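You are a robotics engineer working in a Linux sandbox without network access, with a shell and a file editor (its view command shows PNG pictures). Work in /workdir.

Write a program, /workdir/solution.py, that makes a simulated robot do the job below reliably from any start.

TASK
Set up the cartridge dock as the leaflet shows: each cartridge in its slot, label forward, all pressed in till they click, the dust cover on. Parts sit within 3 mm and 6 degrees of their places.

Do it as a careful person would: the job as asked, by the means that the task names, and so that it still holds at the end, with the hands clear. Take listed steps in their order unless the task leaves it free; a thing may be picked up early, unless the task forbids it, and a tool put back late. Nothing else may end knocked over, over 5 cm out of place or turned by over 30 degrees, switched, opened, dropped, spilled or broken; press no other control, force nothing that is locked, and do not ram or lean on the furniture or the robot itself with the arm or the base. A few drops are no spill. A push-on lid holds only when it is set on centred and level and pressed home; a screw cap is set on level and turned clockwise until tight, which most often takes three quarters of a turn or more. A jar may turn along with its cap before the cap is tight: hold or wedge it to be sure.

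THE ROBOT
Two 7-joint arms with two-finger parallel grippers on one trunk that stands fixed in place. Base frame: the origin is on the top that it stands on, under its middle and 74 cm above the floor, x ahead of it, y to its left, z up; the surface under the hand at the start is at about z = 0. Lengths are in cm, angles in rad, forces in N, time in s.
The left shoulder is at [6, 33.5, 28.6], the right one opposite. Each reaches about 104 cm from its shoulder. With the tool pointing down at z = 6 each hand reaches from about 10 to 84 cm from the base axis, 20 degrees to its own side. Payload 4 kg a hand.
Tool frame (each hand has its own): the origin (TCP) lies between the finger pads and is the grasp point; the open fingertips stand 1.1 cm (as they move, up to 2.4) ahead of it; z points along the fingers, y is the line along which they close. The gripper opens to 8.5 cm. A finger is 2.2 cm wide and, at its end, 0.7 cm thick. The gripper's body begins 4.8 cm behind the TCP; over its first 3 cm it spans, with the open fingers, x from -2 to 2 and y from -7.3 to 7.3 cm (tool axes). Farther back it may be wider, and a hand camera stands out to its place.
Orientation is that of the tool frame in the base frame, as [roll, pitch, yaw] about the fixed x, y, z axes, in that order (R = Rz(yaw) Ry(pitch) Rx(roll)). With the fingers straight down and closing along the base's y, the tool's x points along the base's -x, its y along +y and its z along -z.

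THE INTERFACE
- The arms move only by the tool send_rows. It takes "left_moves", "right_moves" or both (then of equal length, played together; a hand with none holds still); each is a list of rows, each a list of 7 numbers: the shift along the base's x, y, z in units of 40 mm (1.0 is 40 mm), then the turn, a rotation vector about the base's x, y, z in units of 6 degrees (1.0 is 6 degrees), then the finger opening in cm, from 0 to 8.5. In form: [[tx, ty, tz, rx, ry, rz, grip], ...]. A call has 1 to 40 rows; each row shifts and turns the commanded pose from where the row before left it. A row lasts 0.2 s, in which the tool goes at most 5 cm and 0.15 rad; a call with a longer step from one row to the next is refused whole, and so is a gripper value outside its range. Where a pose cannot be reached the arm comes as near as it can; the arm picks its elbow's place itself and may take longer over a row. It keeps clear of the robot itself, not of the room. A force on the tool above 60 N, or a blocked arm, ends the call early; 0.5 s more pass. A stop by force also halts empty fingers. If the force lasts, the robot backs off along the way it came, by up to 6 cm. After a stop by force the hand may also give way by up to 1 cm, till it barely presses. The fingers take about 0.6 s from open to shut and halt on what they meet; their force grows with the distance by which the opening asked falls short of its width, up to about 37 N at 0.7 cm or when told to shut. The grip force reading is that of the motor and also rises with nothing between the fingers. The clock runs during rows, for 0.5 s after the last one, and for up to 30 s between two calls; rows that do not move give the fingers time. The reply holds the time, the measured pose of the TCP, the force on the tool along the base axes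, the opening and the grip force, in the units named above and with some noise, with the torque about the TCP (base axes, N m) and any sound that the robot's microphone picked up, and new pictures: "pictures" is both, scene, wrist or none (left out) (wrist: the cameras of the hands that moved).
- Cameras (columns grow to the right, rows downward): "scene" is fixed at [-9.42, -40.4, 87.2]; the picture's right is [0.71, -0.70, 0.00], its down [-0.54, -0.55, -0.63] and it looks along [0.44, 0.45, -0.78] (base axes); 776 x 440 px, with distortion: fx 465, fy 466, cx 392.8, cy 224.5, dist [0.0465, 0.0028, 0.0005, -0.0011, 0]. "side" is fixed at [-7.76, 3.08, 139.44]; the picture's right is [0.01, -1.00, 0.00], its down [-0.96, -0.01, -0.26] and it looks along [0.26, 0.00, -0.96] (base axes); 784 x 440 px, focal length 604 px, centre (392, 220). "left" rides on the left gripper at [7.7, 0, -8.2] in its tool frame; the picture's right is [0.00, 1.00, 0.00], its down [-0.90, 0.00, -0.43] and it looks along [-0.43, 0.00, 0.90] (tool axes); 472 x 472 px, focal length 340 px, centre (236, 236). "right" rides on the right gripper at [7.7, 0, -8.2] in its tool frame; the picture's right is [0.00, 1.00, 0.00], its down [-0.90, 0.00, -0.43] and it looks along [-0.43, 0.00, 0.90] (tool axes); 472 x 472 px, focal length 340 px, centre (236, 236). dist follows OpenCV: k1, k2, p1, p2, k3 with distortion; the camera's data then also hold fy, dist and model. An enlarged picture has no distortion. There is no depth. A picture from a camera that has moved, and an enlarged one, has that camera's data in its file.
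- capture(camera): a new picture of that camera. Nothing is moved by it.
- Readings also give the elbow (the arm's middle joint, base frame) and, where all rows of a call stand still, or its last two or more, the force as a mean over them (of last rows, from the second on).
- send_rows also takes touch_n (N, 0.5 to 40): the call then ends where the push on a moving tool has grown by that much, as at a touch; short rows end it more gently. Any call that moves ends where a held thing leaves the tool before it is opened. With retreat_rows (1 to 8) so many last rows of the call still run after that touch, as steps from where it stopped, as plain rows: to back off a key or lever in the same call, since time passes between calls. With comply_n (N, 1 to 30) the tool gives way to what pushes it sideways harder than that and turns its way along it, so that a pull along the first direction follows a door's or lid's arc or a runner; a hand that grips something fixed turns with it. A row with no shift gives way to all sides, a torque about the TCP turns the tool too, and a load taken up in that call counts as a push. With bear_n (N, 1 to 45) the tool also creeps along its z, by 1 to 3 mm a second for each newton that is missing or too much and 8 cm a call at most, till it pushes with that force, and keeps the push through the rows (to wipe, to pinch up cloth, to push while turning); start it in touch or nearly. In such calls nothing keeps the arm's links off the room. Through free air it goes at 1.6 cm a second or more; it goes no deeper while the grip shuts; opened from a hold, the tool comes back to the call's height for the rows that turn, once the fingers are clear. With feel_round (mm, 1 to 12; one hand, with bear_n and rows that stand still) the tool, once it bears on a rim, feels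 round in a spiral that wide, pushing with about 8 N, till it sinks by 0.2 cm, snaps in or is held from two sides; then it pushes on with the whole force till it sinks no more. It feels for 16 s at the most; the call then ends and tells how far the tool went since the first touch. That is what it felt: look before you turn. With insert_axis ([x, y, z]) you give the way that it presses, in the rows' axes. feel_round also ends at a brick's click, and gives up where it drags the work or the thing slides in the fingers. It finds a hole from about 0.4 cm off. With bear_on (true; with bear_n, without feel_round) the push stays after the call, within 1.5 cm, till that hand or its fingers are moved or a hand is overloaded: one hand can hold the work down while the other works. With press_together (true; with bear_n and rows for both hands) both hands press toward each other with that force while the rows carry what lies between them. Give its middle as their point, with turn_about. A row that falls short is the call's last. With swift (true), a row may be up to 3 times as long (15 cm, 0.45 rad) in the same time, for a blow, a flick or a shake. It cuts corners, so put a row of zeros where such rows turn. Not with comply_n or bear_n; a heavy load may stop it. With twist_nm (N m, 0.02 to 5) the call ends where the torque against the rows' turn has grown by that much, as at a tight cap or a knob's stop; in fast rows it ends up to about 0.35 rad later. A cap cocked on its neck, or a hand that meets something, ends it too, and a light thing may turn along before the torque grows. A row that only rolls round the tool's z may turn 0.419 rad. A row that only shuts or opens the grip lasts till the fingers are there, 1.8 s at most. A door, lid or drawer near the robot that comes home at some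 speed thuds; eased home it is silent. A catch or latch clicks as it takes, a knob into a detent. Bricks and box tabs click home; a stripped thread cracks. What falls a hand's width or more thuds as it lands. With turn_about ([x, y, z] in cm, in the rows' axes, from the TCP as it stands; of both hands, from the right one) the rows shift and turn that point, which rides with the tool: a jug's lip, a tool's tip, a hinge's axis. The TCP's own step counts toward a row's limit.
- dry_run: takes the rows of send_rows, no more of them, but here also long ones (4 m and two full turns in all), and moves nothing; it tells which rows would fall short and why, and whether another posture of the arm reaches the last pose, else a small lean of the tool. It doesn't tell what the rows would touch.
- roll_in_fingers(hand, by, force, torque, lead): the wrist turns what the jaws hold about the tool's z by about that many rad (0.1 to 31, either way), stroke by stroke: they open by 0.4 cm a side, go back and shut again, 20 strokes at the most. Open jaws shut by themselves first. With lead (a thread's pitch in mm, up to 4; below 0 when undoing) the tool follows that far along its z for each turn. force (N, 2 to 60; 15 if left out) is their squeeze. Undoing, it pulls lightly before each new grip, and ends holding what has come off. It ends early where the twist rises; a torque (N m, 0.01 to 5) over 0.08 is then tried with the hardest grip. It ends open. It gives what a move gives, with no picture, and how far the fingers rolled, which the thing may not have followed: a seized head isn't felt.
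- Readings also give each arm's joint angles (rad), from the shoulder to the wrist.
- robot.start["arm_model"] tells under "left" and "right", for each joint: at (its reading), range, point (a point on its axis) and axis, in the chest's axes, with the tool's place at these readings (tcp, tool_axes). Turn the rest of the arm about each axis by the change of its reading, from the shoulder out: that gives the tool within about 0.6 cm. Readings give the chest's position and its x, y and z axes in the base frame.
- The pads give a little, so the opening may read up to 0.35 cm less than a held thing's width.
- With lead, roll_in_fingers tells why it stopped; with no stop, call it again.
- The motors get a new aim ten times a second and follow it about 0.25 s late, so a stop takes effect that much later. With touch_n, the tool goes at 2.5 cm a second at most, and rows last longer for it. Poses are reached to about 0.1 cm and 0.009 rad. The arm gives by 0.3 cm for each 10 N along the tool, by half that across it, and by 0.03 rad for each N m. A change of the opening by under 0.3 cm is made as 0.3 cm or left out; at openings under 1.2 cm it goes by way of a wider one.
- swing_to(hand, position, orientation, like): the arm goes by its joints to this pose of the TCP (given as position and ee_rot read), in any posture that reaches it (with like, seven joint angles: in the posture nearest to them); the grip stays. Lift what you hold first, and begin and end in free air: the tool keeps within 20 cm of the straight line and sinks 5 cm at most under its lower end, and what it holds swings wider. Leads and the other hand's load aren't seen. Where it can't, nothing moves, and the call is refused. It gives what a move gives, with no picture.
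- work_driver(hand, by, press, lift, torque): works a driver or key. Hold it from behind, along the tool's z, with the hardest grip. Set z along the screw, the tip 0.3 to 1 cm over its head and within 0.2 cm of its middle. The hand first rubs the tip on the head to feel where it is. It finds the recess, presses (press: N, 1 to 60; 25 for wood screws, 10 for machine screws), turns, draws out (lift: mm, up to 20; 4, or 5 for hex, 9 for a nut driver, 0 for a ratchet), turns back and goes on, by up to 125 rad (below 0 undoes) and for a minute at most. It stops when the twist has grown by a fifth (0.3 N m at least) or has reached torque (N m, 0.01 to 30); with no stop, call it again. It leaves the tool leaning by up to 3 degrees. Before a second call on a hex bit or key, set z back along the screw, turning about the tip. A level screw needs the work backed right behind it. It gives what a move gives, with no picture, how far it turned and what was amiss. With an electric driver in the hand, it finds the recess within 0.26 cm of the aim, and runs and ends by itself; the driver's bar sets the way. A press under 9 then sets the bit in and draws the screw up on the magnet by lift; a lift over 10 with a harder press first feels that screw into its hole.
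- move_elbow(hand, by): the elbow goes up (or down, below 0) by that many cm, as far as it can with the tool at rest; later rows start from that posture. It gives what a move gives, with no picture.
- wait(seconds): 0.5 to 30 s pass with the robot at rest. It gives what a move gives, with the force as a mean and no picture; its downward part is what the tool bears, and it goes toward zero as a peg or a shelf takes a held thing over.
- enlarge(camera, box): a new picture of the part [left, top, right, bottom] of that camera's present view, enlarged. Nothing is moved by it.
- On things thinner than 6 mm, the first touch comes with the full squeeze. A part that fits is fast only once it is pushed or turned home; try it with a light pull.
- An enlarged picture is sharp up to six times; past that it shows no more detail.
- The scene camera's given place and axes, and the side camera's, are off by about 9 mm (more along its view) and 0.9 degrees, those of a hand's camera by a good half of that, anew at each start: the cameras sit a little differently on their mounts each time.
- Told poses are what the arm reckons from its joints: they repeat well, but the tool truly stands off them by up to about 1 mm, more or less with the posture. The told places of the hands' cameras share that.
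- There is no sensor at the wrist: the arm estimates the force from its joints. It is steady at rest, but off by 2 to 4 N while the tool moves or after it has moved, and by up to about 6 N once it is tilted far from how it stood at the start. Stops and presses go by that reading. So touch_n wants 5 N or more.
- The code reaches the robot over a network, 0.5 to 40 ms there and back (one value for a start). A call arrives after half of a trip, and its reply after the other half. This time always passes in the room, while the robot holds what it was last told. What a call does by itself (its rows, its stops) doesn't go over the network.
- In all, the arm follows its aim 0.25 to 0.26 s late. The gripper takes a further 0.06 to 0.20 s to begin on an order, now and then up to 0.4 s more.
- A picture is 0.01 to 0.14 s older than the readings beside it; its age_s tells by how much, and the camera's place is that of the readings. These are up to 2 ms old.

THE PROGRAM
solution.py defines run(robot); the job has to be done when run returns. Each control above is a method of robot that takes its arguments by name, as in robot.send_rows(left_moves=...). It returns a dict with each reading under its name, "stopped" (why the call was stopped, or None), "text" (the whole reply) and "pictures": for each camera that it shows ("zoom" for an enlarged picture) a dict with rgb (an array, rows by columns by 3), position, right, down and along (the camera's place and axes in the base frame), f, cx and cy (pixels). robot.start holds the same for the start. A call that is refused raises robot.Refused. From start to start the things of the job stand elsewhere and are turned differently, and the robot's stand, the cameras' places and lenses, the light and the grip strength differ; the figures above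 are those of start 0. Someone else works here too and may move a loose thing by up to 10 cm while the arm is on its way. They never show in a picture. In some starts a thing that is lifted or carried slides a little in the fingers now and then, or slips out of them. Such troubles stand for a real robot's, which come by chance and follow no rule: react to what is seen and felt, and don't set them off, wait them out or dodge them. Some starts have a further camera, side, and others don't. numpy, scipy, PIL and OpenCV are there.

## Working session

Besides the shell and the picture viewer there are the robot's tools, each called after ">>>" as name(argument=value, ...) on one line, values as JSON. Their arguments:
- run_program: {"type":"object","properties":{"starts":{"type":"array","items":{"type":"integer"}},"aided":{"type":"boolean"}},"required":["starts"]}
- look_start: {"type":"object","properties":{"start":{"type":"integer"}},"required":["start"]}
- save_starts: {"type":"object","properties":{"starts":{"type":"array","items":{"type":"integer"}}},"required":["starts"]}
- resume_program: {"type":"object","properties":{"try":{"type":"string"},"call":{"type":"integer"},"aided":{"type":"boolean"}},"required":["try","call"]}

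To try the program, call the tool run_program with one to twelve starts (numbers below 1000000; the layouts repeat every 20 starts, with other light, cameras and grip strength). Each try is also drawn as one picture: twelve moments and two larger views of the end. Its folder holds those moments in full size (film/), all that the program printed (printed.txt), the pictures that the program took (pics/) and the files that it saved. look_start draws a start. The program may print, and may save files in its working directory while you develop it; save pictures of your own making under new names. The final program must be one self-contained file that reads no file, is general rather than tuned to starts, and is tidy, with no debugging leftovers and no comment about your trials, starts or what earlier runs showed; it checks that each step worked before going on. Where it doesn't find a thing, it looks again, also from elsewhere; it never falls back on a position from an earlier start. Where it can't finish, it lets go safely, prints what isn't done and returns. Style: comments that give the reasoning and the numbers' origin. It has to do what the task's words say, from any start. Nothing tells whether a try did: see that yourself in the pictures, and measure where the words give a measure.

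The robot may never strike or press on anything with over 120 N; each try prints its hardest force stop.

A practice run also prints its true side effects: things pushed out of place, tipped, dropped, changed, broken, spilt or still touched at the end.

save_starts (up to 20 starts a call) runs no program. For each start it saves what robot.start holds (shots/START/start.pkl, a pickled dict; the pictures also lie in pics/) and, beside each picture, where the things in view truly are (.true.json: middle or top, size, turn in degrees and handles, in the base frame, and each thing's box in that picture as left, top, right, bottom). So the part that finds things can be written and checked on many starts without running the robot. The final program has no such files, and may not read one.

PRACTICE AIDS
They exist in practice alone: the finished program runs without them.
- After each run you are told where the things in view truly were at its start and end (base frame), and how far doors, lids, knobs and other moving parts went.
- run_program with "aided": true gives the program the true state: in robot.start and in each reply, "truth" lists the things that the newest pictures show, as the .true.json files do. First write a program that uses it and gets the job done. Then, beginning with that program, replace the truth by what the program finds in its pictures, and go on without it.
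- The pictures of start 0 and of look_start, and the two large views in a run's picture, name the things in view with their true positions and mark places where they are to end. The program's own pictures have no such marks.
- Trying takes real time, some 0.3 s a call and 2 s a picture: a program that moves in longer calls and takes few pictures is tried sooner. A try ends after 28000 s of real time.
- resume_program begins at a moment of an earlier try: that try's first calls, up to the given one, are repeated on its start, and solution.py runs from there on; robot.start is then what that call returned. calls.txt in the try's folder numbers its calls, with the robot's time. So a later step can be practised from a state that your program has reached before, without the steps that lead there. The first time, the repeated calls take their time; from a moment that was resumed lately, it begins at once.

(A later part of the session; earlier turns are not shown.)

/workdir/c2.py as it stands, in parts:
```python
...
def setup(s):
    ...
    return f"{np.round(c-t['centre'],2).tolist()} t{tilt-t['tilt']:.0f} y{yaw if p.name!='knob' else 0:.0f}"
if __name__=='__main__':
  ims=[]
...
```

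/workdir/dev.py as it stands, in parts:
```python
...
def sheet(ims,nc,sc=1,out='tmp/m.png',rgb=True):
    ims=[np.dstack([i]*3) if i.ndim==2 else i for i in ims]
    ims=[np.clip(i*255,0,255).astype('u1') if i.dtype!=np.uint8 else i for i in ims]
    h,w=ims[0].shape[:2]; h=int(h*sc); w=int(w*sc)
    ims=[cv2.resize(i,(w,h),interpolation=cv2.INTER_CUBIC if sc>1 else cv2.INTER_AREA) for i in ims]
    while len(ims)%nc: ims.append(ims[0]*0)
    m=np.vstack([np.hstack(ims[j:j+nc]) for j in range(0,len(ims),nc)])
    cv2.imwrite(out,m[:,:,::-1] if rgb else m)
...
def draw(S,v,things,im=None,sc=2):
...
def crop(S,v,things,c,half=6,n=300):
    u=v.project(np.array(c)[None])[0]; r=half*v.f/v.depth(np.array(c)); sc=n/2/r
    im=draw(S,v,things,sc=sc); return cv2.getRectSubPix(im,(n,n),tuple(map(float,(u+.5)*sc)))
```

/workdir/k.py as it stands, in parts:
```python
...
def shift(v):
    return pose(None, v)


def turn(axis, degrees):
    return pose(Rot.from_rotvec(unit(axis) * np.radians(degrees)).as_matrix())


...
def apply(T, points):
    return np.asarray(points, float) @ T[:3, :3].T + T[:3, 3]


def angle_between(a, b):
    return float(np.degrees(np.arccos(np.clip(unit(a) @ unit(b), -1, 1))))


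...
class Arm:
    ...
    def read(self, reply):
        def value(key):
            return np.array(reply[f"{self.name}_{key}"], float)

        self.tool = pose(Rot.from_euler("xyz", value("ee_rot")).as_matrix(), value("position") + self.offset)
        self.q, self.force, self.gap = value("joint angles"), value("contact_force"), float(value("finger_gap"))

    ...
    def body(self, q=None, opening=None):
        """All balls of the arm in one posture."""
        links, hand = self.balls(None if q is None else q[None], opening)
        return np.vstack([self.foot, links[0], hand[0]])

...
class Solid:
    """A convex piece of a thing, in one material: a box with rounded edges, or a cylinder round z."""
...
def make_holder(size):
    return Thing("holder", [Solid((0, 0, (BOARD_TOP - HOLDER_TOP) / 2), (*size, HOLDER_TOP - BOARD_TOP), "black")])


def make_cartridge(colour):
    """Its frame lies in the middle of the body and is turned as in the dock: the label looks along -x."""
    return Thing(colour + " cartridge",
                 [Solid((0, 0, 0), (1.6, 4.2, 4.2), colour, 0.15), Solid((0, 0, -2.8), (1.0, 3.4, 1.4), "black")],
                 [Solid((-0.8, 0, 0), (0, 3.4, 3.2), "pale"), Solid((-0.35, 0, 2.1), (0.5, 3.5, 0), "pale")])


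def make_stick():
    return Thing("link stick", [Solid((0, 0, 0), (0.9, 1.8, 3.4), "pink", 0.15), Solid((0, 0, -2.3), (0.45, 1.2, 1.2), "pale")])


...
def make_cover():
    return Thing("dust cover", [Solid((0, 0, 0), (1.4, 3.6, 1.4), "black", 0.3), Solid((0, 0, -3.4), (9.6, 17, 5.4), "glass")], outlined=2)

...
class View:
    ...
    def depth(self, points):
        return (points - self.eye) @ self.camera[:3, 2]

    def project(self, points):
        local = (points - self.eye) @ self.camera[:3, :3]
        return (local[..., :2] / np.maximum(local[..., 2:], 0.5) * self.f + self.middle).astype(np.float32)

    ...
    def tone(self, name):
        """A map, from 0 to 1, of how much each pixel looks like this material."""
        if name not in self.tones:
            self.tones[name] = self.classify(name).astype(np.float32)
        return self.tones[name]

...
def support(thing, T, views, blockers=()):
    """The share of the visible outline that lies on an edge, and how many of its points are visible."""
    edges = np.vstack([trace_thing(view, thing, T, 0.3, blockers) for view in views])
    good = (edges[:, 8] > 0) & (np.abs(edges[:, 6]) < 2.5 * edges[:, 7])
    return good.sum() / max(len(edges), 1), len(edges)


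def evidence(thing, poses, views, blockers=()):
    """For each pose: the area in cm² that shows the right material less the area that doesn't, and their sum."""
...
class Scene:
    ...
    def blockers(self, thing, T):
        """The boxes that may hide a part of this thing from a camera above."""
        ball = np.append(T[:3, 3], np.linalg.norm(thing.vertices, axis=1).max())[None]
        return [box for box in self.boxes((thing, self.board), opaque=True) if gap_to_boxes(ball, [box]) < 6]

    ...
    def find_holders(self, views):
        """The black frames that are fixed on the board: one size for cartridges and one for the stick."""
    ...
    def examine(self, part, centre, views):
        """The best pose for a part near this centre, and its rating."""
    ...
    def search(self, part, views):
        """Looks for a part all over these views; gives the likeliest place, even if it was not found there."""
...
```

>>> run_program(starts=[42,49,30,31,32,33,34,35,36,37,38,39], aided=true)

```text
start 42: the program ran to its end; ended at 190 s after 144 calls; force stops 0; side effects: none; picture: runs/011_start42/film.png
truly, at the start (base frame, cm): dust cover middle [41.0, 30.5, 4.3], turned -90.0 degrees; purple design cartridge middle [26.4, 34.8, 1.7], turned -95.0 degrees; yellow design cartridge middle [27.3, -17.5, 1.7], turned 111.0 degrees; green design cartridge middle [50.1, 35.1, 1.3], turned -88.0 degrees; red design cartridge middle [18.3, 14.5, 1.7], turned 180.0 degrees; blue design cartridge middle [23.5, 28.7, 3.7], turned 152.0 degrees; orange design cartridge middle [19.3, 5.0, 1.7], turned -93.0 degrees; link stick middle [22.0, 8.0, 3.2], turned -90.0 degrees; selector knob middle [19.2, -25.8, 1.5], turned -141.0 degrees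; dock leaflet middle [59.5, 8.0, 13.3], turned -90.0 degrees; cartridge dock middle [36.0, 8.0, 3.2], turned -90.0 degrees; blue project board middle [32.5, 8.0, 1.0], turned -90.0 degrees
truly, at the end (base frame, cm): dust cover middle [41.0, 30.5, 4.3], turned -90.0 degrees; purple design cartridge middle [26.4, 34.8, 1.7], turned -95.0 degrees; yellow design cartridge middle [27.3, -17.5, 1.7], turned 111.0 degrees; green design cartridge middle [50.1, 35.1, 1.3], turned -88.0 degrees; red design cartridge middle [18.3, 14.5, 1.7], turned 180.0 degrees; blue design cartridge middle [23.5, 28.7, 3.7], turned 152.0 degrees; orange design cartridge middle [19.3, 5.0, 1.7], turned -93.0 degrees; link stick middle [22.0, 8.0, 3.2], turned -90.0 degrees; selector knob middle [19.2, -25.8, 1.5], turned -141.0 degrees; dock leaflet middle [59.5, 8.0, 13.3], turned -90.0 degrees; cartridge dock middle [36.0, 8.0, 3.2], turned -90.0 degrees; blue project board middle [32.5, 8.0, 1.0], turned -90.0 degrees
190.4 4.396597679

start 49: the program ran to its end; ended at 200 s after 135 calls; force stops 0; side effects: none; picture: runs/011_start49/film.png
truly, at the start (base frame, cm): dust cover middle [30.6, 37.8, 4.3], turned -166.0 degrees; purple design cartridge middle [14.9, 7.1, 1.3], turned 134.0 degrees; yellow design cartridge middle [29.8, -18.3, 1.7], turned 162.0 degrees; green design cartridge middle [49.3, 36.2, 1.5], turned -126.0 degrees; red design cartridge middle [18.3, -4.9, 1.7], turned 0.0 degrees; blue design cartridge middle [16.3, 19.1, 1.7], turned -114.0 degrees; orange design cartridge middle [12.1, -16.6, 0.8], turned 125.0 degrees; link stick middle [22.0, 8.0, 3.2], turned -90.0 degrees; selector knob middle [18.3, -25.7, 1.5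], turned 2.0 degrees; dock leaflet middle [59.5, 8.0, 13.3], turned -90.0 degrees; cartridge dock middle [36.0, 8.0, 3.2], turned -90.0 degrees; blue project board middle [32.5, 8.0, 1.0], turned -90.0 degrees
truly, at the end (base frame, cm): dust cover middle [30.6, 37.8, 4.3], turned -166.0 degrees; purple design cartridge middle [14.9, 7.1, 1.3], turned 134.0 degrees; yellow design cartridge middle [29.8, -18.3, 1.7], turned 162.0 degrees; green design cartridge middle [49.3, 36.2, 1.5], turned -126.0 degrees; red design cartridge middle [18.3, -4.9, 1.7], turned 0.0 degrees; blue design cartridge middle [16.3, 19.1, 1.7], turned -114.0 degrees; orange design cartridge middle [12.1, -16.6, 0.8], turned 125.0 degrees; link stick middle [22.0, 8.0, 3.2], turned -90.0 degrees; selector knob middle [18.3, -25.7, 1.5], turned 2.0 degrees; cartridge dock middle [36.0, 8.0, 3.2], turned -90.0 degrees; blue project board middle [32.5, 8.0, 1.0], turned -90.0 degrees; dock leaflet middle [59.5, 8.0, 13.3], turned -90.0 degrees
199.8 4.45628554

start 30: the program ran to its end; ended at 197 s after 133 calls; force stops 0; side effects: none; picture: runs/011_start30/film.png
truly, at the start (base frame, cm): dust cover middle [41.0, 30.5, 4.3], turned -90.0 degrees; purple design cartridge middle [14.0, -4.6, 1.2], turned 13.0 degrees; yellow design cartridge middle [30.6, -17.4, 1.7], turned 105.0 degrees; green design cartridge middle [29.3, 35.9, 1.7], turned -10.0 degrees; red design cartridge middle [15.6, -9.9, 1.5], turned -76.0 degrees; blue design cartridge middle [15.2, 33.7, 1.4], turned 28.0 degrees; orange design cartridge middle [22.6, 4.3, 1.7], turned 89.0 degrees; link stick middle [22.0, 8.0, 3.2], turned -90.0 degrees; selector knob middle [14.1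, -28.6, 0.9], turned 159.0 degrees; dock leaflet middle [59.5, 8.0, 13.3], turned -90.0 degrees; cartridge dock middle [36.0, 8.0, 3.2], turned -90.0 degrees; blue project board middle [32.5, 8.0, 1.0], turned -90.0 degrees
truly, at the end (base frame, cm): dust cover middle [41.0, 30.5, 4.3], turned -90.0 degrees; purple design cartridge middle [14.0, -4.6, 1.2], turned 13.0 degrees; yellow design cartridge middle [30.6, -17.4, 1.7], turned 105.0 degrees; green design cartridge middle [29.3, 35.9, 1.7], turned -10.0 degrees; red design cartridge middle [15.6, -9.9, 1.5], turned -76.0 degrees; blue design cartridge middle [15.2, 33.7, 1.4], turned 28.0 degrees; orange design cartridge middle [22.6, 4.3, 1.7], turned 89.0 degrees; link stick middle [22.0, 8.0, 3.2], turned -90.0 degrees; selector knob middle [14.1, -28.6, 0.9], turned 159.0 degrees; cartridge dock middle [36.0, 8.0, 3.2], turned -90.0 degrees; blue project board middle [32.5, 8.0, 1.0], turned -90.0 degrees; dock leaflet middle [59.5, 8.0, 13.3], turned -90.0 degrees
selector knob 1
blue 2
197.3 4.596480517

start 31: the program ran to its end; ended at 193 s after 140 calls; force stops 0; side effects: none; picture: runs/011_start31/film.png
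truly, at the start (base frame, cm): dust cover middle [41.0, 30.5, 4.3], turned -90.0 degrees; purple design cartridge middle [17.9, 27.9, 1.7], turned -168.0 degrees; yellow design cartridge middle [28.1, -7.3, 1.7], turned -103.0 degrees; green design cartridge middle [31.4, 37.1, 1.7], turned 138.0 degrees; red design cartridge middle [15.5, -1.3, 1.5], turned -144.0 degrees; blue design cartridge middle [16.3, 5.8, 1.7], turned 86.0 degrees; orange design cartridge middle [20.3, -13.7, 1.7], turned -104.0 degrees; link stick middle [22.0, 8.0, 3.2], turned -90.0 degrees; selector knob middle [19.4, -20.7, 1.8], turned 25.0 degrees; dock leaflet middle [60.0, 20.5, 13.3], turned -90.0 degrees; cartridge dock middle [36.0, 8.0, 3.2], turned -90.0 degrees; blue project board middle [32.5, 8.0, 1.0], turned -90.0 degrees
truly, at the end (base frame, cm): dust cover middle [41.0, 30.5, 4.3], turned -90.0 degrees; purple design cartridge middle [17.9, 27.9, 1.7], turned -168.0 degrees; yellow design cartridge middle [28.1, -7.3, 1.7], turned -103.0 degrees; green design cartridge middle [31.4, 37.1, 1.7], turned 138.0 degrees; red design cartridge middle [15.5, -1.3, 1.5], turned -144.0 degrees; blue design cartridge middle [16.3, 5.8, 1.7], turned 86.0 degrees; orange design cartridge middle [20.3, -13.7, 1.7], turned -104.0 degrees; link stick middle [22.0, 8.0, 3.2], turned -90.0 degrees; selector knob middle [19.4, -20.7, 1.8], turned 25.0 degrees; dock leaflet middle [60.0, 20.5, 13.3], turned -90.0 degrees; cartridge dock middle [36.0, 8.0, 3.2], turned -90.0 degrees; blue project board middle [32.5, 8.0, 1.0], turned -90.0 degrees
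192.6 4.629934938

start 32: the program ran to its end; ended at 204 s after 141 calls; force stops 0; side effects: none; picture: runs/011_start32/film.png
truly, at the start (base frame, cm): dust cover middle [39.4, 31.9, 4.3], turned -88.0 degrees; purple design cartridge middle [23.0, 26.1, 1.7], turned 58.0 degrees; yellow design cartridge middle [30.9, -23.8, 1.7], turned -58.0 degrees; green design cartridge middle [30.0, 18.6, 1.7], turned 90.0 degrees; red design cartridge middle [26.7, -6.4, 1.7], turned -84.0 degrees; blue design cartridge middle [12.7, 23.9, 0.8], turned -87.0 degrees; orange design cartridge middle [15.4, -8.4, 1.4], turned 164.0 degrees; link stick middle [22.0, 3.0, 3.2], turned -90.0 degrees; selector knob middle [19.8, -24.6, 1.8], turned -132.0 degrees; dock leaflet middle [59.5, 3.0, 13.3], turned -90.0 degrees; cartridge dock middle [36.0, 3.0, 3.2], turned -90.0 degrees; blue project board middle [32.5, 3.0, 1.0], turned -90.0 degrees
truly, at the end (base frame, cm): dust cover middle [39.4, 31.9, 4.3], turned -88.0 degrees; purple design cartridge middle [23.0, 26.1, 1.7], turned 58.0 degrees; yellow design cartridge middle [30.9, -23.8, 1.7], turned -58.0 degrees; green design cartridge middle [30.0, 18.6, 1.7], turned 90.0 degrees; red design cartridge middle [26.7, -6.4, 1.7], turned -84.0 degrees; blue design cartridge middle [12.7, 23.9, 0.8], turned -87.0 degrees; orange design cartridge middle [15.4, -8.4, 1.4], turned 164.0 degrees; link stick middle [22.0, 3.0, 3.2], turned -90.0 degrees; selector knob middle [19.8, -24.6, 1.8], turned -132.0 degrees; cartridge dock middle [36.0, 3.0, 3.2], turned -90.0 degrees; dock leaflet middle [59.5, 3.0, 13.3], turned -90.0 degrees; blue project board middle [32.5, 3.0, 1.0], turned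 -90.0 degrees
204.1 4.523028872

start 33: the program ran to its end; ended at 206 s after 147 calls; force stops 0; side effects: none; picture: runs/011_start33/film.png
truly, at the start (base frame, cm): dust cover middle [41.0, 25.5, 4.3], turned -90.0 degrees; purple design cartridge middle [13.8, -1.9, 1.1], turned 101.0 degrees; yellow design cartridge middle [27.6, -6.4, 1.7], turned -5.0 degrees; green design cartridge middle [31.2, 28.8, 1.7], turned -177.0 degrees; red design cartridge middle [25.2, 28.5, 1.7], turned 166.0 degrees; blue design cartridge middle [19.4, 0.2, 1.7], turned 35.0 degrees; orange design cartridge middle [25.0, -25.2, 1.7], turned -114.0 degrees; link stick middle [22.0, 3.0, 3.2], turned -90.0 degrees; selector knob middle [22.9, -33.5, 0.9], turned 68.0 degrees; dock leaflet middle [60.1, 4.7, 13.3], turned -91.0 degrees; cartridge dock middle [36.0, 3.0, 3.2], turned -90.0 degrees; blue project board middle [32.5, 3.0, 1.0], turned -90.0 degrees
truly, at the end (base frame, cm): dust cover middle [41.0, 25.5, 4.3], turned -90.0 degrees; purple design cartridge middle [13.8, -1.9, 1.1], turned 101.0 degrees; yellow design cartridge middle [27.6, -6.4, 1.7], turned -5.0 degrees; green design cartridge middle [31.2, 28.8, 1.7], turned -177.0 degrees; red design cartridge middle [25.2, 28.5, 1.7], turned 166.0 degrees; blue design cartridge middle [19.4, 0.2, 1.7], turned 35.0 degrees; orange design cartridge middle [25.0, -25.2, 1.7], turned -114.0 degrees; link stick middle [22.0, 3.0, 3.2], turned -90.0 degrees; selector knob middle [22.9, -33.5, 0.9], turned 68.0 degrees; cartridge dock middle [36.0, 3.0, 3.2], turned -90.0 degrees; blue project board middle [32.5, 3.0, 1.0], turned -90.0 degrees; dock leaflet middle [60.1,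 4.7, 13.3], turned -91.0 degrees
206.3 4.759641439

start 34: the program ran to its end; ended at 194 s after 138 calls; force stops 0; side effects: none; picture: runs/011_start34/film.png
truly, at the start (base frame, cm): dust cover middle [41.0, 30.5, 4.3], turned -90.0 degrees; purple design cartridge middle [16.8, 22.2, 1.7], turned -118.0 degrees; yellow design cartridge middle [34.5, -16.3, 1.7], turned -109.0 degrees; green design cartridge middle [28.3, 35.4, 1.7], turned 44.0 degrees; red design cartridge middle [21.8, 21.0, 3.7], turned 137.0 degrees; blue design cartridge middle [16.2, 10.2, 1.7], turned -122.0 degrees; orange design cartridge middle [24.0, -5.9, 3.7], turned -170.0 degrees; link stick middle [22.0, 8.0, 3.2], turned -90.0 degrees; selector knob middle [15.5, -29.4, 0.9], turned -111.0 degrees; cartridge dock middle [36.0, 8.0, 3.2], turned -90.0 degrees; dock leaflet middle [60.1, 5.3, 13.3], turned -90.0 degrees; blue project board middle [32.5, 8.0, 1.0], turned -90.0 degrees
truly, at the end (base frame, cm): dust cover middle [41.0, 30.5, 4.3], turned -90.0 degrees; purple design cartridge middle [16.8, 22.2, 1.7], turned -118.0 degrees; yellow design cartridge middle [34.5, -16.3, 1.7], turned -109.0 degrees; green design cartridge middle [28.3, 35.4, 1.7], turned 44.0 degrees; red design cartridge middle [21.8, 21.0, 3.7], turned 137.0 degrees; blue design cartridge middle [16.2, 10.2, 1.7], turned -122.0 degrees; orange design cartridge middle [24.0, -5.9, 3.7], turned -170.0 degrees; link stick middle [22.0, 8.0, 3.2], turned -90.0 degrees; selector knob middle [15.5, -29.4, 0.9], turned -111.0 degrees; cartridge dock middle [36.0, 8.0, 3.2], turned -90.0 degrees; blue project board middle [32.5, 8.0, 1.0], turned -90.0 degrees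; dock leaflet middle [60.1, 5.3, 13.3], turned -90.0 degrees
selector knob 2
193.8 4.244012352

start 35: the program ran to its end; ended at 198 s after 140 calls; force stops 0; side effects: none; picture: runs/011_start35/film.png
truly, at the start (base frame, cm): dust cover middle [41.0, 25.5, 4.3], turned -90.0 degrees; purple design cartridge middle [17.5, -11.8, 1.7], turned 153.0 degrees; yellow design cartridge middle [31.0, -13.7, 3.7], turned 169.0 degrees; green design cartridge middle [31.2, 27.5, 1.7], turned -122.0 degrees; red design cartridge middle [16.8, 15.1, 1.7], turned 179.0 degrees; blue design cartridge middle [19.9, 25.7, 1.7], turned -46.0 degrees; orange design cartridge middle [25.4, -31.0, 1.4], turned -162.0 degrees; link stick middle [22.0, 3.0, 3.2], turned -90.0 degrees; selector knob middle [23.0, -24.5, 1.8], turned -90.0 degrees; dock leaflet middle [59.5, 3.0, 13.3], turned -90.0 degrees; cartridge dock middle [36.0, 3.0, 3.2], turned -90.0 degrees; blue project board middle [32.5, 3.0, 1.0], turned -90.0 degrees
truly, at the end (base frame, cm): dust cover middle [41.0, 25.5, 4.3], turned -90.0 degrees; purple design cartridge middle [17.5, -11.8, 1.7], turned 153.0 degrees; yellow design cartridge middle [31.0, -13.7, 3.7], turned 169.0 degrees; green design cartridge middle [31.2, 27.5, 1.7], turned -122.0 degrees; red design cartridge middle [16.8, 15.1, 1.7], turned 179.0 degrees; blue design cartridge middle [19.9, 25.7, 1.7], turned -46.0 degrees; orange design cartridge middle [25.4, -31.0, 1.4], turned -162.0 degrees; link stick middle [22.0, 3.0, 3.2], turned -90.0 degrees; selector knob middle [23.0, -24.5, 1.8], turned -90.0 degrees; cartridge dock middle [36.0, 3.0, 3.2], turned -90.0 degrees; blue project board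 middle [32.5, 3.0, 1.0], turned -90.0 degrees; dock leaflet middle [59.5, 3.0, 13.3], turned -90.0 degrees
198.0 4.42115685

start 36: the program ran to its end; ended at 203 s after 139 calls; force stops 0; side effects: none; picture: runs/011_start36/film.png
truly, at the start (base frame, cm): dust cover middle [41.4, 23.3, 4.3], turned -93.0 degrees; purple design cartridge middle [14.0, 16.5, 1.3], turned 149.0 degrees; yellow design cartridge middle [34.3, -31.3, 1.7], turned -126.0 degrees; green design cartridge middle [30.5, 28.1, 1.7], turned 105.0 degrees; red design cartridge middle [18.3, 13.3, 1.7], turned 3.0 degrees; blue design cartridge middle [15.3, 22.0, 1.5], turned -140.0 degrees; orange design cartridge middle [14.5, -21.7, 1.3], turned -65.0 degrees; link stick middle [22.0, -2.0, 3.2], turned -90.0 degrees; selector knob middle [21.6, -31.9, 1.8], turned -176.0 degrees; dock leaflet middle [59.5, -2.0, 13.3], turned -90.0 degrees; cartridge dock middle [36.0, -2.0, 3.2], turned -90.0 degrees; blue project board middle [32.5, -2.0, 1.0], turned -90.0 degrees
truly, at the end (base frame, cm): dust cover middle [41.4, 23.3, 4.3], turned -93.0 degrees; purple design cartridge middle [14.0, 16.5, 1.3], turned 149.0 degrees; yellow design cartridge middle [34.3, -31.3, 1.7], turned -126.0 degrees; green design cartridge middle [30.5, 28.1, 1.7], turned 105.0 degrees; red design cartridge middle [18.3, 13.3, 1.7], turned 3.0 degrees; blue design cartridge middle [15.3, 22.0, 1.5], turned -140.0 degrees; orange design cartridge middle [14.5, -21.7, 1.3], turned -65.0 degrees; link stick middle [22.0, -2.0, 3.2], turned -90.0 degrees; selector knob middle [21.6, -31.9, 1.8], turned -176.0 degrees; cartridge dock middle [36.0, -2.0, 3.2], turned -90.0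 degrees; blue project board middle [32.5, -2.0, 1.0], turned -90.0 degrees; dock leaflet middle [59.5, -2.0, 13.3], turned -90.0 degrees
203.2 4.283749939

start 37: the program ran to its end; ended at 190 s after 140 calls; force stops 0; side effects: none; picture: runs/011_start37/film.png
truly, at the start (base frame, cm): dust cover middle [39.9, 32.2, 4.3], turned 86.0 degrees; purple design cartridge middle [25.6, 4.2, 1.7], turned 108.0 degrees; yellow design cartridge middle [30.3, -19.2, 1.7], turned -70.0 degrees; green design cartridge middle [27.7, 24.2, 1.7], turned -121.0 degrees; red design cartridge middle [17.4, 20.8, 1.7], turned -35.0 degrees; blue design cartridge middle [25.5, 36.7, 1.7], turned 37.0 degrees; orange design cartridge middle [25.3, -5.2, 1.7], turned 168.0 degrees; link stick middle [22.0, 8.0, 3.2], turned -90.0 degrees; selector knob middle [15.5, -24.1, 1.4], turned 112.0 degrees; dock leaflet middle [59.5, 8.0, 13.3], turned -90.0 degrees; cartridge dock middle [36.0, 8.0, 3.2], turned -90.0 degrees; blue project board middle [32.5, 8.0, 1.0], turned -90.0 degrees
truly, at the end (base frame, cm): dust cover middle [39.9, 32.2, 4.3], turned 86.0 degrees; purple design cartridge middle [25.6, 4.2, 1.7], turned 108.0 degrees; yellow design cartridge middle [30.3, -19.2, 1.7], turned -70.0 degrees; green design cartridge middle [27.7, 24.2, 1.7], turned -121.0 degrees; red design cartridge middle [17.4, 20.8, 1.7], turned -35.0 degrees; blue design cartridge middle [25.5, 36.7, 1.7], turned 37.0 degrees; orange design cartridge middle [25.3, -5.2, 1.7], turned 168.0 degrees; link stick middle [22.0, 8.0, 3.2], turned -90.0 degrees; selector knob middle [15.5, -24.1, 1.4], turned 112.0 degrees; cartridge dock middle [36.0, 8.0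, 3.2], turned -90.0 degrees; blue project board middle [32.5, 8.0, 1.0], turned -90.0 degrees; dock leaflet middle [59.5, 8.0, 13.3], turned -90.0 degrees
190.1 4.500549621

start 38: the program ran to its end; ended at 199 s after 140 calls; force stops 0; side effects: none; picture: runs/011_start38/film.png
truly, at the start (base frame, cm): dust cover middle [41.0, 30.5, 4.3], turned -90.0 degrees; purple design cartridge middle [14.4, -7.2, 1.2], turned -72.0 degrees; yellow design cartridge middle [35.8, -18.6, 1.7], turned -93.0 degrees; green design cartridge middle [26.9, 32.5, 1.7], turned 23.0 degrees; red design cartridge middle [19.3, 3.5, 1.7], turned -81.0 degrees; blue design cartridge middle [19.3, 33.3, 1.7], turned 77.0 degrees; orange design cartridge middle [24.8, -5.9, 1.7], turned -99.0 degrees; link stick middle [22.0, 8.0, 3.2], turned -90.0 degrees; selector knob middle [17.1, -23.0, 1.8], turned 89.0 degrees; dock leaflet middle [59.7, 10.4, 13.3], turned -90.0 degrees; cartridge dock middle [36.0, 8.0, 3.2], turned -90.0 degrees; blue project board middle [32.5, 8.0, 1.0], turned -90.0 degrees
truly, at the end (base frame, cm): dust cover middle [41.0, 30.5, 4.3], turned -90.0 degrees; purple design cartridge middle [14.4, -7.2, 1.2], turned -72.0 degrees; yellow design cartridge middle [35.8, -18.6, 1.7], turned -93.0 degrees; green design cartridge middle [26.9, 32.5, 1.7], turned 23.0 degrees; red design cartridge middle [19.3, 3.5, 1.7], turned -81.0 degrees; blue design cartridge middle [19.3, 33.3, 1.7], turned 77.0 degrees; orange design cartridge middle [24.8, -5.9, 1.7], turned -99.0 degrees; link stick middle [22.0, 8.0, 3.2], turned -90.0 degrees; selector knob middle [17.1, -23.0, 1.8], turned 89.0 degrees; blue project board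 middle [32.5, 8.0, 1.0], turned -90.0 degrees; cartridge dock middle [36.0, 8.0, 3.2], turned -90.0 degrees; dock leaflet middle [59.7, 10.4, 13.3], turned -90.0 degrees
199.2 4.354191428

start 39: the program ran to its end; ended at 221 s after 142 calls; force stops 0; side effects: none; picture: runs/011_start39/film.png
truly, at the start (base frame, cm): dust cover middle [46.4, 39.2, 4.1], turned -93.0 degrees; purple design cartridge middle [17.5, -16.0, 1.7], turned -119.0 degrees; yellow design cartridge middle [33.1, -20.8, 1.7], turned -124.0 degrees; green design cartridge middle [30.8, 34.8, 1.7], turned -6.0 degrees; red design cartridge middle [18.0, 21.5, 1.7], turned 129.0 degrees; blue design cartridge middle [14.9, 27.4, 1.3], turned -178.0 degrees; orange design cartridge middle [19.9, 14.6, 3.7], turned -58.0 degrees; link stick middle [22.0, 8.0, 3.2], turned -90.0 degrees; selector knob middle [15.5, -25.1, 1.4], turned 34.0 degrees; cartridge dock middle [36.0, 8.0, 3.2], turned -90.0 degrees; blue project board middle [32.5, 8.0, 1.0], turned -90.0 degrees; dock leaflet middle [59.5, 8.0, 13.3], turned -90.0 degrees
truly, at the end (base frame, cm): dust cover middle [46.4, 39.2, 4.1], turned -93.0 degrees; purple design cartridge middle [17.5, -16.0, 1.7], turned -119.0 degrees; yellow design cartridge middle [33.1, -20.8, 1.7], turned -124.0 degrees; green design cartridge middle [30.8, 34.8, 1.7], turned -6.0 degrees; red design cartridge middle [18.0, 21.5, 1.7], turned 129.0 degrees; blue design cartridge middle [14.9, 27.4, 1.3], turned -178.0 degrees; orange design cartridge middle [19.9, 14.6, 3.7], turned -58.0 degrees; link stick middle [22.0, 8.0, 3.2], turned -90.0 degrees; selector knob middle [15.5, -25.1, 1.4], turned 34.0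 degrees; dock leaflet middle [59.5, 8.0, 13.3], turned -90.0 degrees; cartridge dock middle [36.0, 8.0, 3.2], turned -90.0 degrees; blue project board middle [32.5, 8.0, 1.0], turned -90.0 degrees
220.6 4.546600581
```

```bash
cd /workdir && cat > c4.py <<'E'
from dev import *
import k as S
from c2 import setup
V,arms,T,sc,cv=setup(42)
print([ (n,v.rgb.shape,round(v.f)) for n,v in V.items() if n.startswith('zoom')][:2])
th={}
th['link stick']=[(S.make_stick(),S.shift((22,8,3.8))),(S.make_holder((1.9,2.8)),S.shift((22,8,2)))]
th['dust cover']=[(S.make_cover(),S.shift((41,30.5,7.0)))]
th['blue']=[(S.make_cartridge('blue'),S.shift((23.5,28.7,4.4))@S.turn(S.Z,152+90))]
th['selector knob']=[]
ims=[cv2.resize(draw(S,V[f'zoom_{n}{k}'],t,sc=1),(450,450),interpolation=cv2.INTER_AREA) for n,t in th.items() for k in range(3)]
sheet(ims,3,1)
E
python c4.py
```

```text
[('zoom_selector knob0', (472, 472, 3), 1338), ('zoom_selector knob1', (472, 472, 3), 1338)]
```

View /workdir/tmp/m.png

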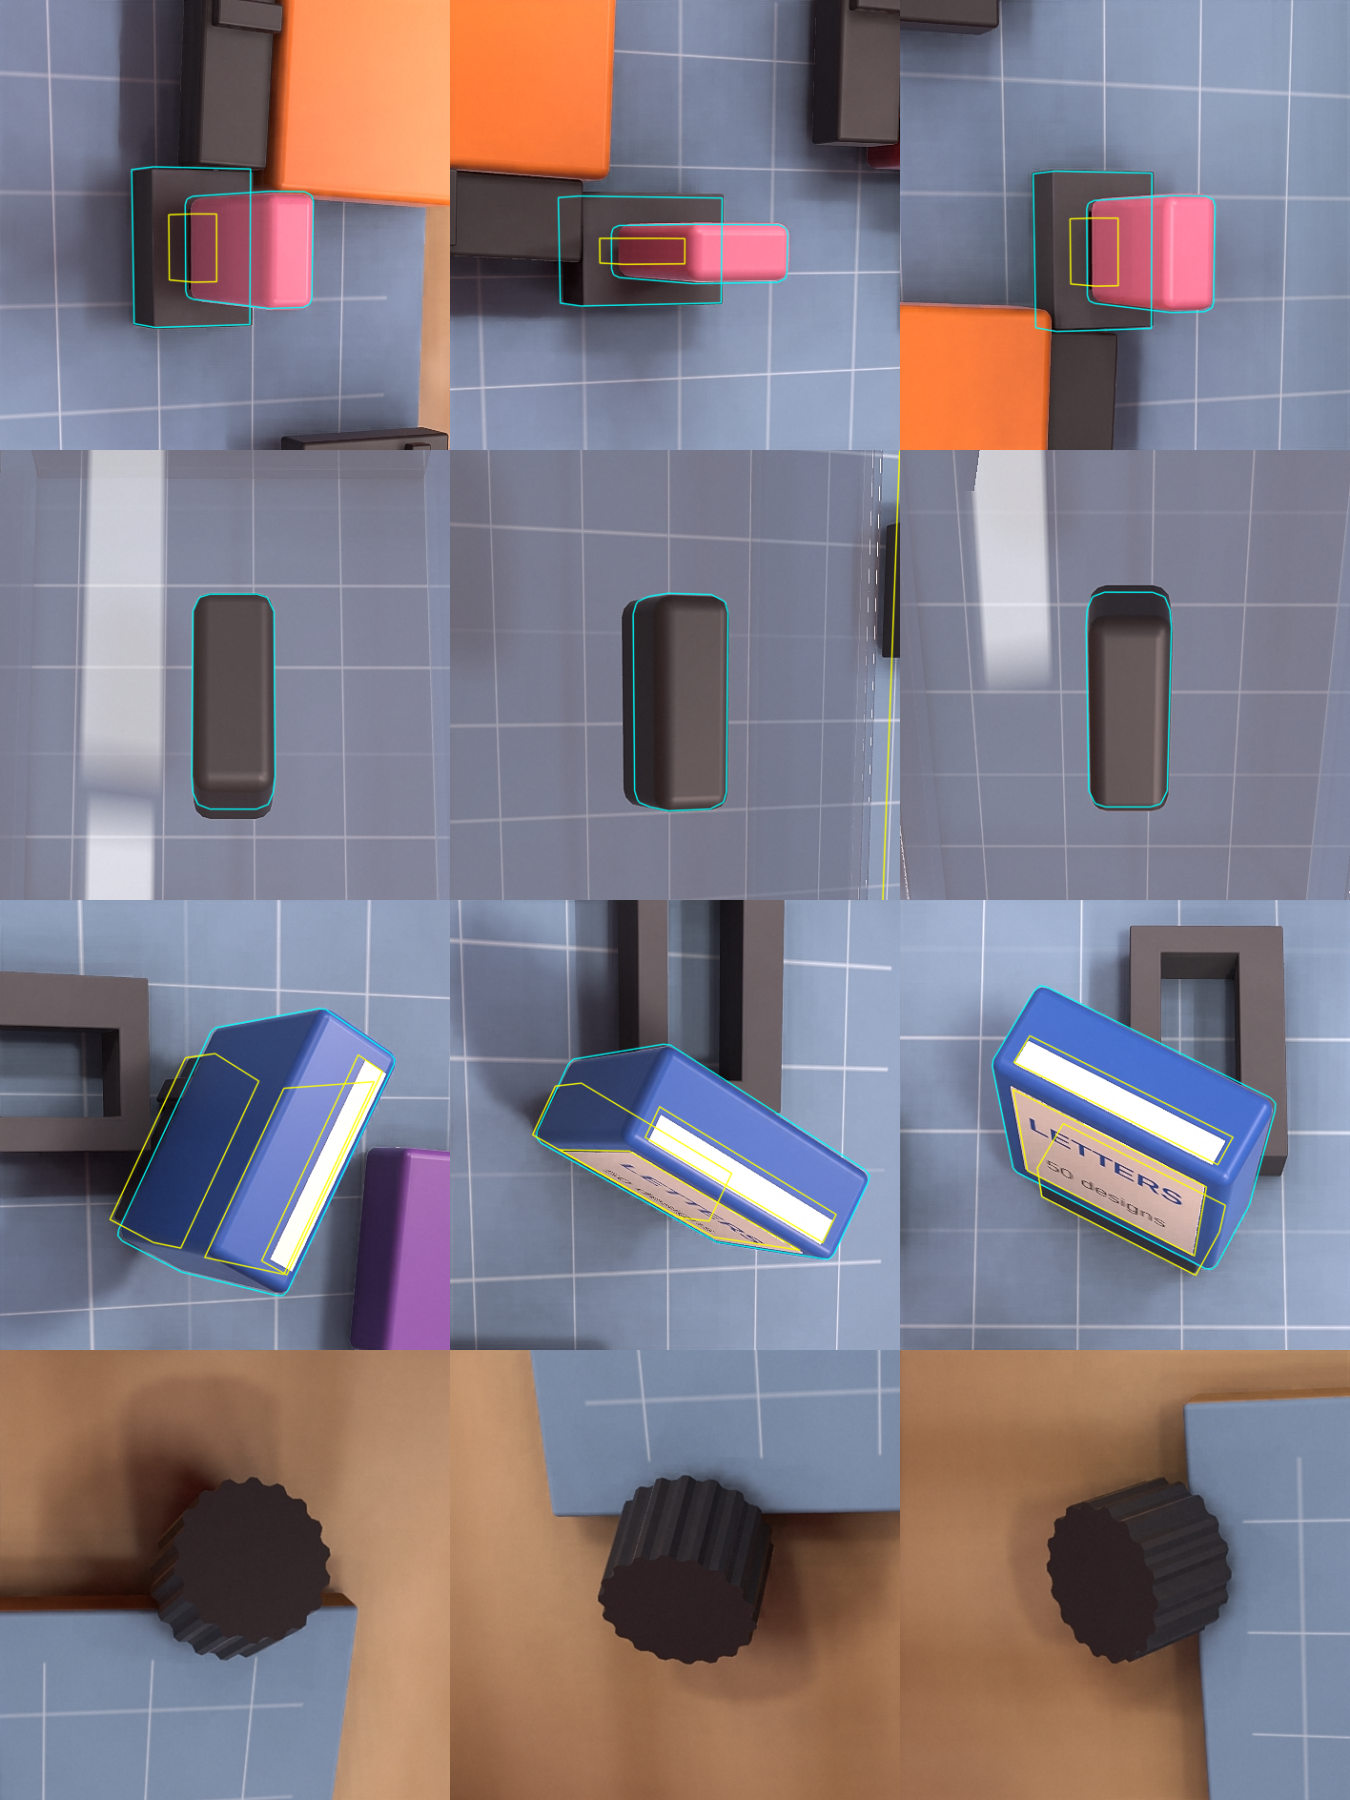

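```bash
cd /workdir && python - <<'E'
import re
p='src/45_things.py'; s=open(p).read()
s=s.replace('Solid((0, 0, 0), (0.9, 1.8, 3.4), "pink", 0.15), Solid((0, 0, -2.3), (0.45, 1.2, 1.2), "pale")','Solid((0, 0, 0), (0.9, 1.8, 3.2), "pink", 0.15), Solid((0, 0, -2.3), (0.45, 1.2, 1.4), "pale")')
s=s.replace('Solid((0, 0, 0), (1.4, 3.6, 1.4), "black", 0.3), Solid((0, 0, -3.4), (9.6, 17, 5.4), "glass")','Solid((0, 0, 0), (1.4, 3.6, 1.8), "black", 0.25), Solid((0, 0, -3.4), (9.6, 17, 5.0), "glass")')
s=s.replace('(0.5, 3.5, 0), "pale"','(0.4, 3.4, 0), "pale"')
open(p,'w').write(s)
E
cat src/*.py > k.py
cat > c5.py <<'E'
from dev import *
import k as S,time,sys
from c2 import setup
KEY={'knob':'selector knob'}
def key(p): return KEY.get(p.name,p.name.replace(' cartridge',''))
def errs(p,T,P=None):
    t=T[key(p)]; P=p.pose if P is None else P
    if P is None: return None
    c=S.apply(P,(p.vertices.min(0)+p.vertices.max(0))/2); tilt=S.angle_between(P[:3,2],S.Z)
    yaw=(np.degrees(np.arctan2(P[1,1],P[0,1]))-t['yaw']+90)%180-90
    return np.r_[c-t['centre'],tilt-t['tilt'],0 if p.name=='knob' else yaw]
def rep(ps,T,tol=.25):
    out=[];E=[]
    for p in ps:
        e=errs(p,T)
        if e is None: out.append(p.name[:3]+' LOST')
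        elif np.abs(e[:3]).max()>tol or np.abs(e[3:]).max()>tol*20: out.append(f'{p.name[:3]} {e.round(1).tolist()}')
        else: E.append(e)
    return out,np.abs(E).max(0).round(2)
if __name__=='__main__':
  for s in [int(a) for a in sys.argv[1:]] or [42,49,*range(30,40)]:
    V,arms,T,sc,cv=setup(s); t1=time.time()
    sc.find_holders(cv)
    for p in sc.parts[:7]+sc.parts[:6:-1]: sc.search(p,cv)
    t2=time.time(); a=rep(sc.parts,T,.4)
    for p in sc.parts:
        p.pose=None; sc.search(p,[v for n,v in V.items() if n.startswith('insp_'+key(p))])
    print(s,len(sc.holders),'survey',*a,'\n      insp',*rep(sc.parts,T),round(t2-t1,1),round(time.time()-t2,1),flush=True)
E
(python c5.py 42 49 30 31 32 33 > tmp/a.txt 2>&1 & python c5.py 34 35 36 37 38 39 > tmp/b.txt 2>&1; wait); cat tmp/a.txt tmp/b.txt
```

```text
42 7 survey ['gre [-0.1, -0.1, 0.3, -11.8, 1.2]', 'lin [-0.8, 0.4, -1.1, 39.3, -82.2]'] [0.05 0.16 0.16 2.34 1.81] 
      insp ['blu LOST'] [0.07 0.09 0.18 3.67 1.  ] 10.0 5.9
49 6 survey ['pur [-0.3, -0.1, -0.4, -9.9, -2.3]', 'yel [-0.1, -0.0, 0.0, -11.4, -0.5]', 'ora LOST', 'lin [-0.0, 0.0, 1.4, 179.7, 0.7]'] [0.12 0.06 0.22 2.66 1.03] 
      insp [] [0.07 0.1  0.17 1.56 1.9 ] 10.0 5.6
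30 6 survey ['ora [0.5, -0.7, -0.0, 4.8, -87.1]', 'lin [-0.1, 0.0, 1.4, 179.8, 0.2]'] [0.11 0.11 0.19 5.5  0.76] 
      insp ['kno LOST'] [0.12 0.08 0.21 0.95 0.86] 10.1 5.7
31 7 survey ['pur [0.1, -0.1, 0.3, 8.5, 0.4]', 'lin [-0.1, 0.1, 1.4, 179.9, -0.5]'] [0.17 0.14 0.11 2.96 1.27] 
      insp ['dus LOST'] [0.11 0.1  0.15 1.72 1.4 ] 9.9 6.7
32 6 survey ['pur [0.0, -0.3, 0.3, -10.5, 0.7]', 'blu LOST', 'lin [0.1, 0.0, -0.1, 8.3, 0.4]'] [0.11 0.05 0.16 1.87 1.48] 
      insp [] [0.1  0.07 0.14 1.44 0.65] 11.6 6.0
33 6 survey ['pur [-0.2, 0.2, -0.3, 8.7, 0.5]', 'lin [0.0, 0.1, 1.4, 179.2, -0.8]', 'dus LOST'] [0.2  0.22 0.36 3.65 2.26] 
      insp ['gre [-0.2, 0.0, 0.0, -5.7, -1.7]', 'blu [0.1, 0.3, -0.1, 0.7, -0.7]', 'dus LOST'] [0.19 0.19 0.2  2.55 5.  ] 12.4 6.7
34 5 survey ['ora LOST'] [0.12 0.06 0.2  6.42 2.82] 
      insp ['yel [-0.1, -0.2, 0.3, 1.3, 1.5]', 'ora LOST'] [0.05 0.06 0.2  1.96 1.12] 10.9 5.7
35 5 survey ['pur [0.9, 0.2, 0.0, -2.3, 87.7]'] [0.12 0.07 0.19 3.06 1.2 ] 
      insp [] [0.08 0.03 0.13 3.08 1.41] 10.8 5.8
36 6 survey ['pur [0.4, 1.4, -0.0, 7.2, -1.2]'] [0.1  0.1  0.4  6.54 4.44] 
      insp ['dus [-0.3, 0.1, 0.0, 5.5, -0.9]'] [0.09 0.06 0.09 0.89 1.17] 11.0 6.0
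37 6 survey ['pur [-0.0, -0.1, -0.2, 15.1, 0.2]'] [0.13 0.17 0.4  5.77 1.05] 
      insp ['ora [-0.0, -0.1, 0.1, 5.8, 0.4]'] [0.04 0.09 0.23 3.1  0.67] 10.6 6.3
38 6 survey ['pur [-0.1, 0.1, -0.5, -11.0, -0.4]', 'gre [0.0, -0.0, 0.7, 23.7, 0.6]', 'lin [0.1, 0.1, -0.2, 25.1, 2.4]'] [0.09 0.05 0.22 4.58 1.29] 
      insp [] [0.08 0.07 0.15 2.53 0.58] 11.1 6.0
39 6 survey ['gre [-0.2, 0.2, 0.6, 11.6, 2.9]', 'red LOST', 'ora LOST', 'dus LOST'] [0.04 0.07 0.04 1.91 0.77] 
      insp ['yel [-0.1, -0.1, 0.5, 2.3, 1.5]'] [0.09 0.1  0.25 2.2  1.11] 12.6 5.8
```

```bash
cd /workdir && cat > c6.py <<'E'
from dev import *
import k as S,time,sys,pickle,os
from c2 import setup
from c5 import key,errs
def cached(s):
    V,arms,T,sc,cv=setup(s); sc.find_holders(cv)
    for p in sc.parts[:7]+sc.parts[:6:-1]: sc.search(p,cv)
    return V,arms,T,sc,cv
ims=[]
for a in sys.argv[1:]:
    s,n=a.split(':'); V,arms,T,sc,cv=cached(int(s)); p=[p for p in sc.parts if p.name.startswith(n)][0]
    vs=[v for k,v in V.items() if k.startswith('insp_'+key(p))]
    c=np.array(T[key(p)]['centre'])+S.Z*2.5*(n=='dus'); p.pose=None
    c2=sc.search(p,vs); print(a,c,c2,errs(p,T))
    P=p.pose
    if P is None:
        P,r,_=sc.examine(p,c,vs); print('  direct',r,errs(p,T,P))
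    b=sc.blockers(p,P); print('  ',S.support(p,P,vs,b),S.evidence(p,P[None],vs,b))
    h=11 if n=='dus' else 4.5
    for v in vs: ims.append(crop(S,v,[(p,P)],c,h,260))
    for v in vs:
        u=v.project(c[None])[0]; r=h*v.f/v.depth(c); t=v.tone('glass' if n=='dus' else p.body.tone)
        t=np.dstack([t,v.tone('black'),t])*v.clear[...,None]
        ims.append(cv2.resize(cv2.getRectSubPix((np.clip(t,0,1)*255).astype('u1'),(int(2*r),int(2*r)),tuple(map(float,u))),(260,260)))
sheet(ims,6,1)
E
python c6.py 42:blu 31:dus 33:dus 34:ora 39:yel 33:gre 33:blu
```

```text
42:blu [23.5 28.7  3.7] [23.6 27.8  4.9] None
  direct 24.976563118832164 [ 0.026  0.031  0.014  0.265 -0.022]
   (np.float64(0.6823529411764706), 170) (array([36.604]), array([45.898]))
31:dus [41.  30.5  6.8] [41.1 30.6  7. ] None
  direct 19.015604032260722 [-0.076 -0.03  -0.072  0.148 -0.019]
   (np.float64(0.7416666666666667), 480) (array([25.639]), array([31.313]))
33:dus [41.  25.5  6.8] [41.1 25.7  7. ] None
  direct 13.759940425420464 [-0.033  0.011  0.039  1.386 -0.458]
   (np.float64(0.5139186295503212), 467) (array([26.775]), array([29.584]))
34:ora [24.  -5.9  3.7] [23.6 -6.5  5.6] None
  direct 0 [ 0.   0.  -0.7  0.  80. ]
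   (np.float64(0.019230769230769232), 156) (array([-19.107]), array([33.58]))
39:yel [ 33.1 -20.8   1.7] [ 32.7 -20.5   2.1] [-0.055 -0.113  0.484  2.336  1.521]
   (np.float64(0.7239263803680982), 163) (array([75.966]), array([98.545]))
33:gre [31.2 28.8  1.7] [31.3 29.2  2.1] [-0.157  0.036  0.002 -5.69  -1.684]
   (np.float64(0.7537688442211056), 199) (array([102.99]), array([110.386]))
33:blu [19.4  0.2  1.7] [20.1 -0.2  1.4] [ 0.109  0.258 -0.064  0.673 -0.661]
   (np.float64(0.702247191011236), 178) (array([105.155]), array([113.131]))
```

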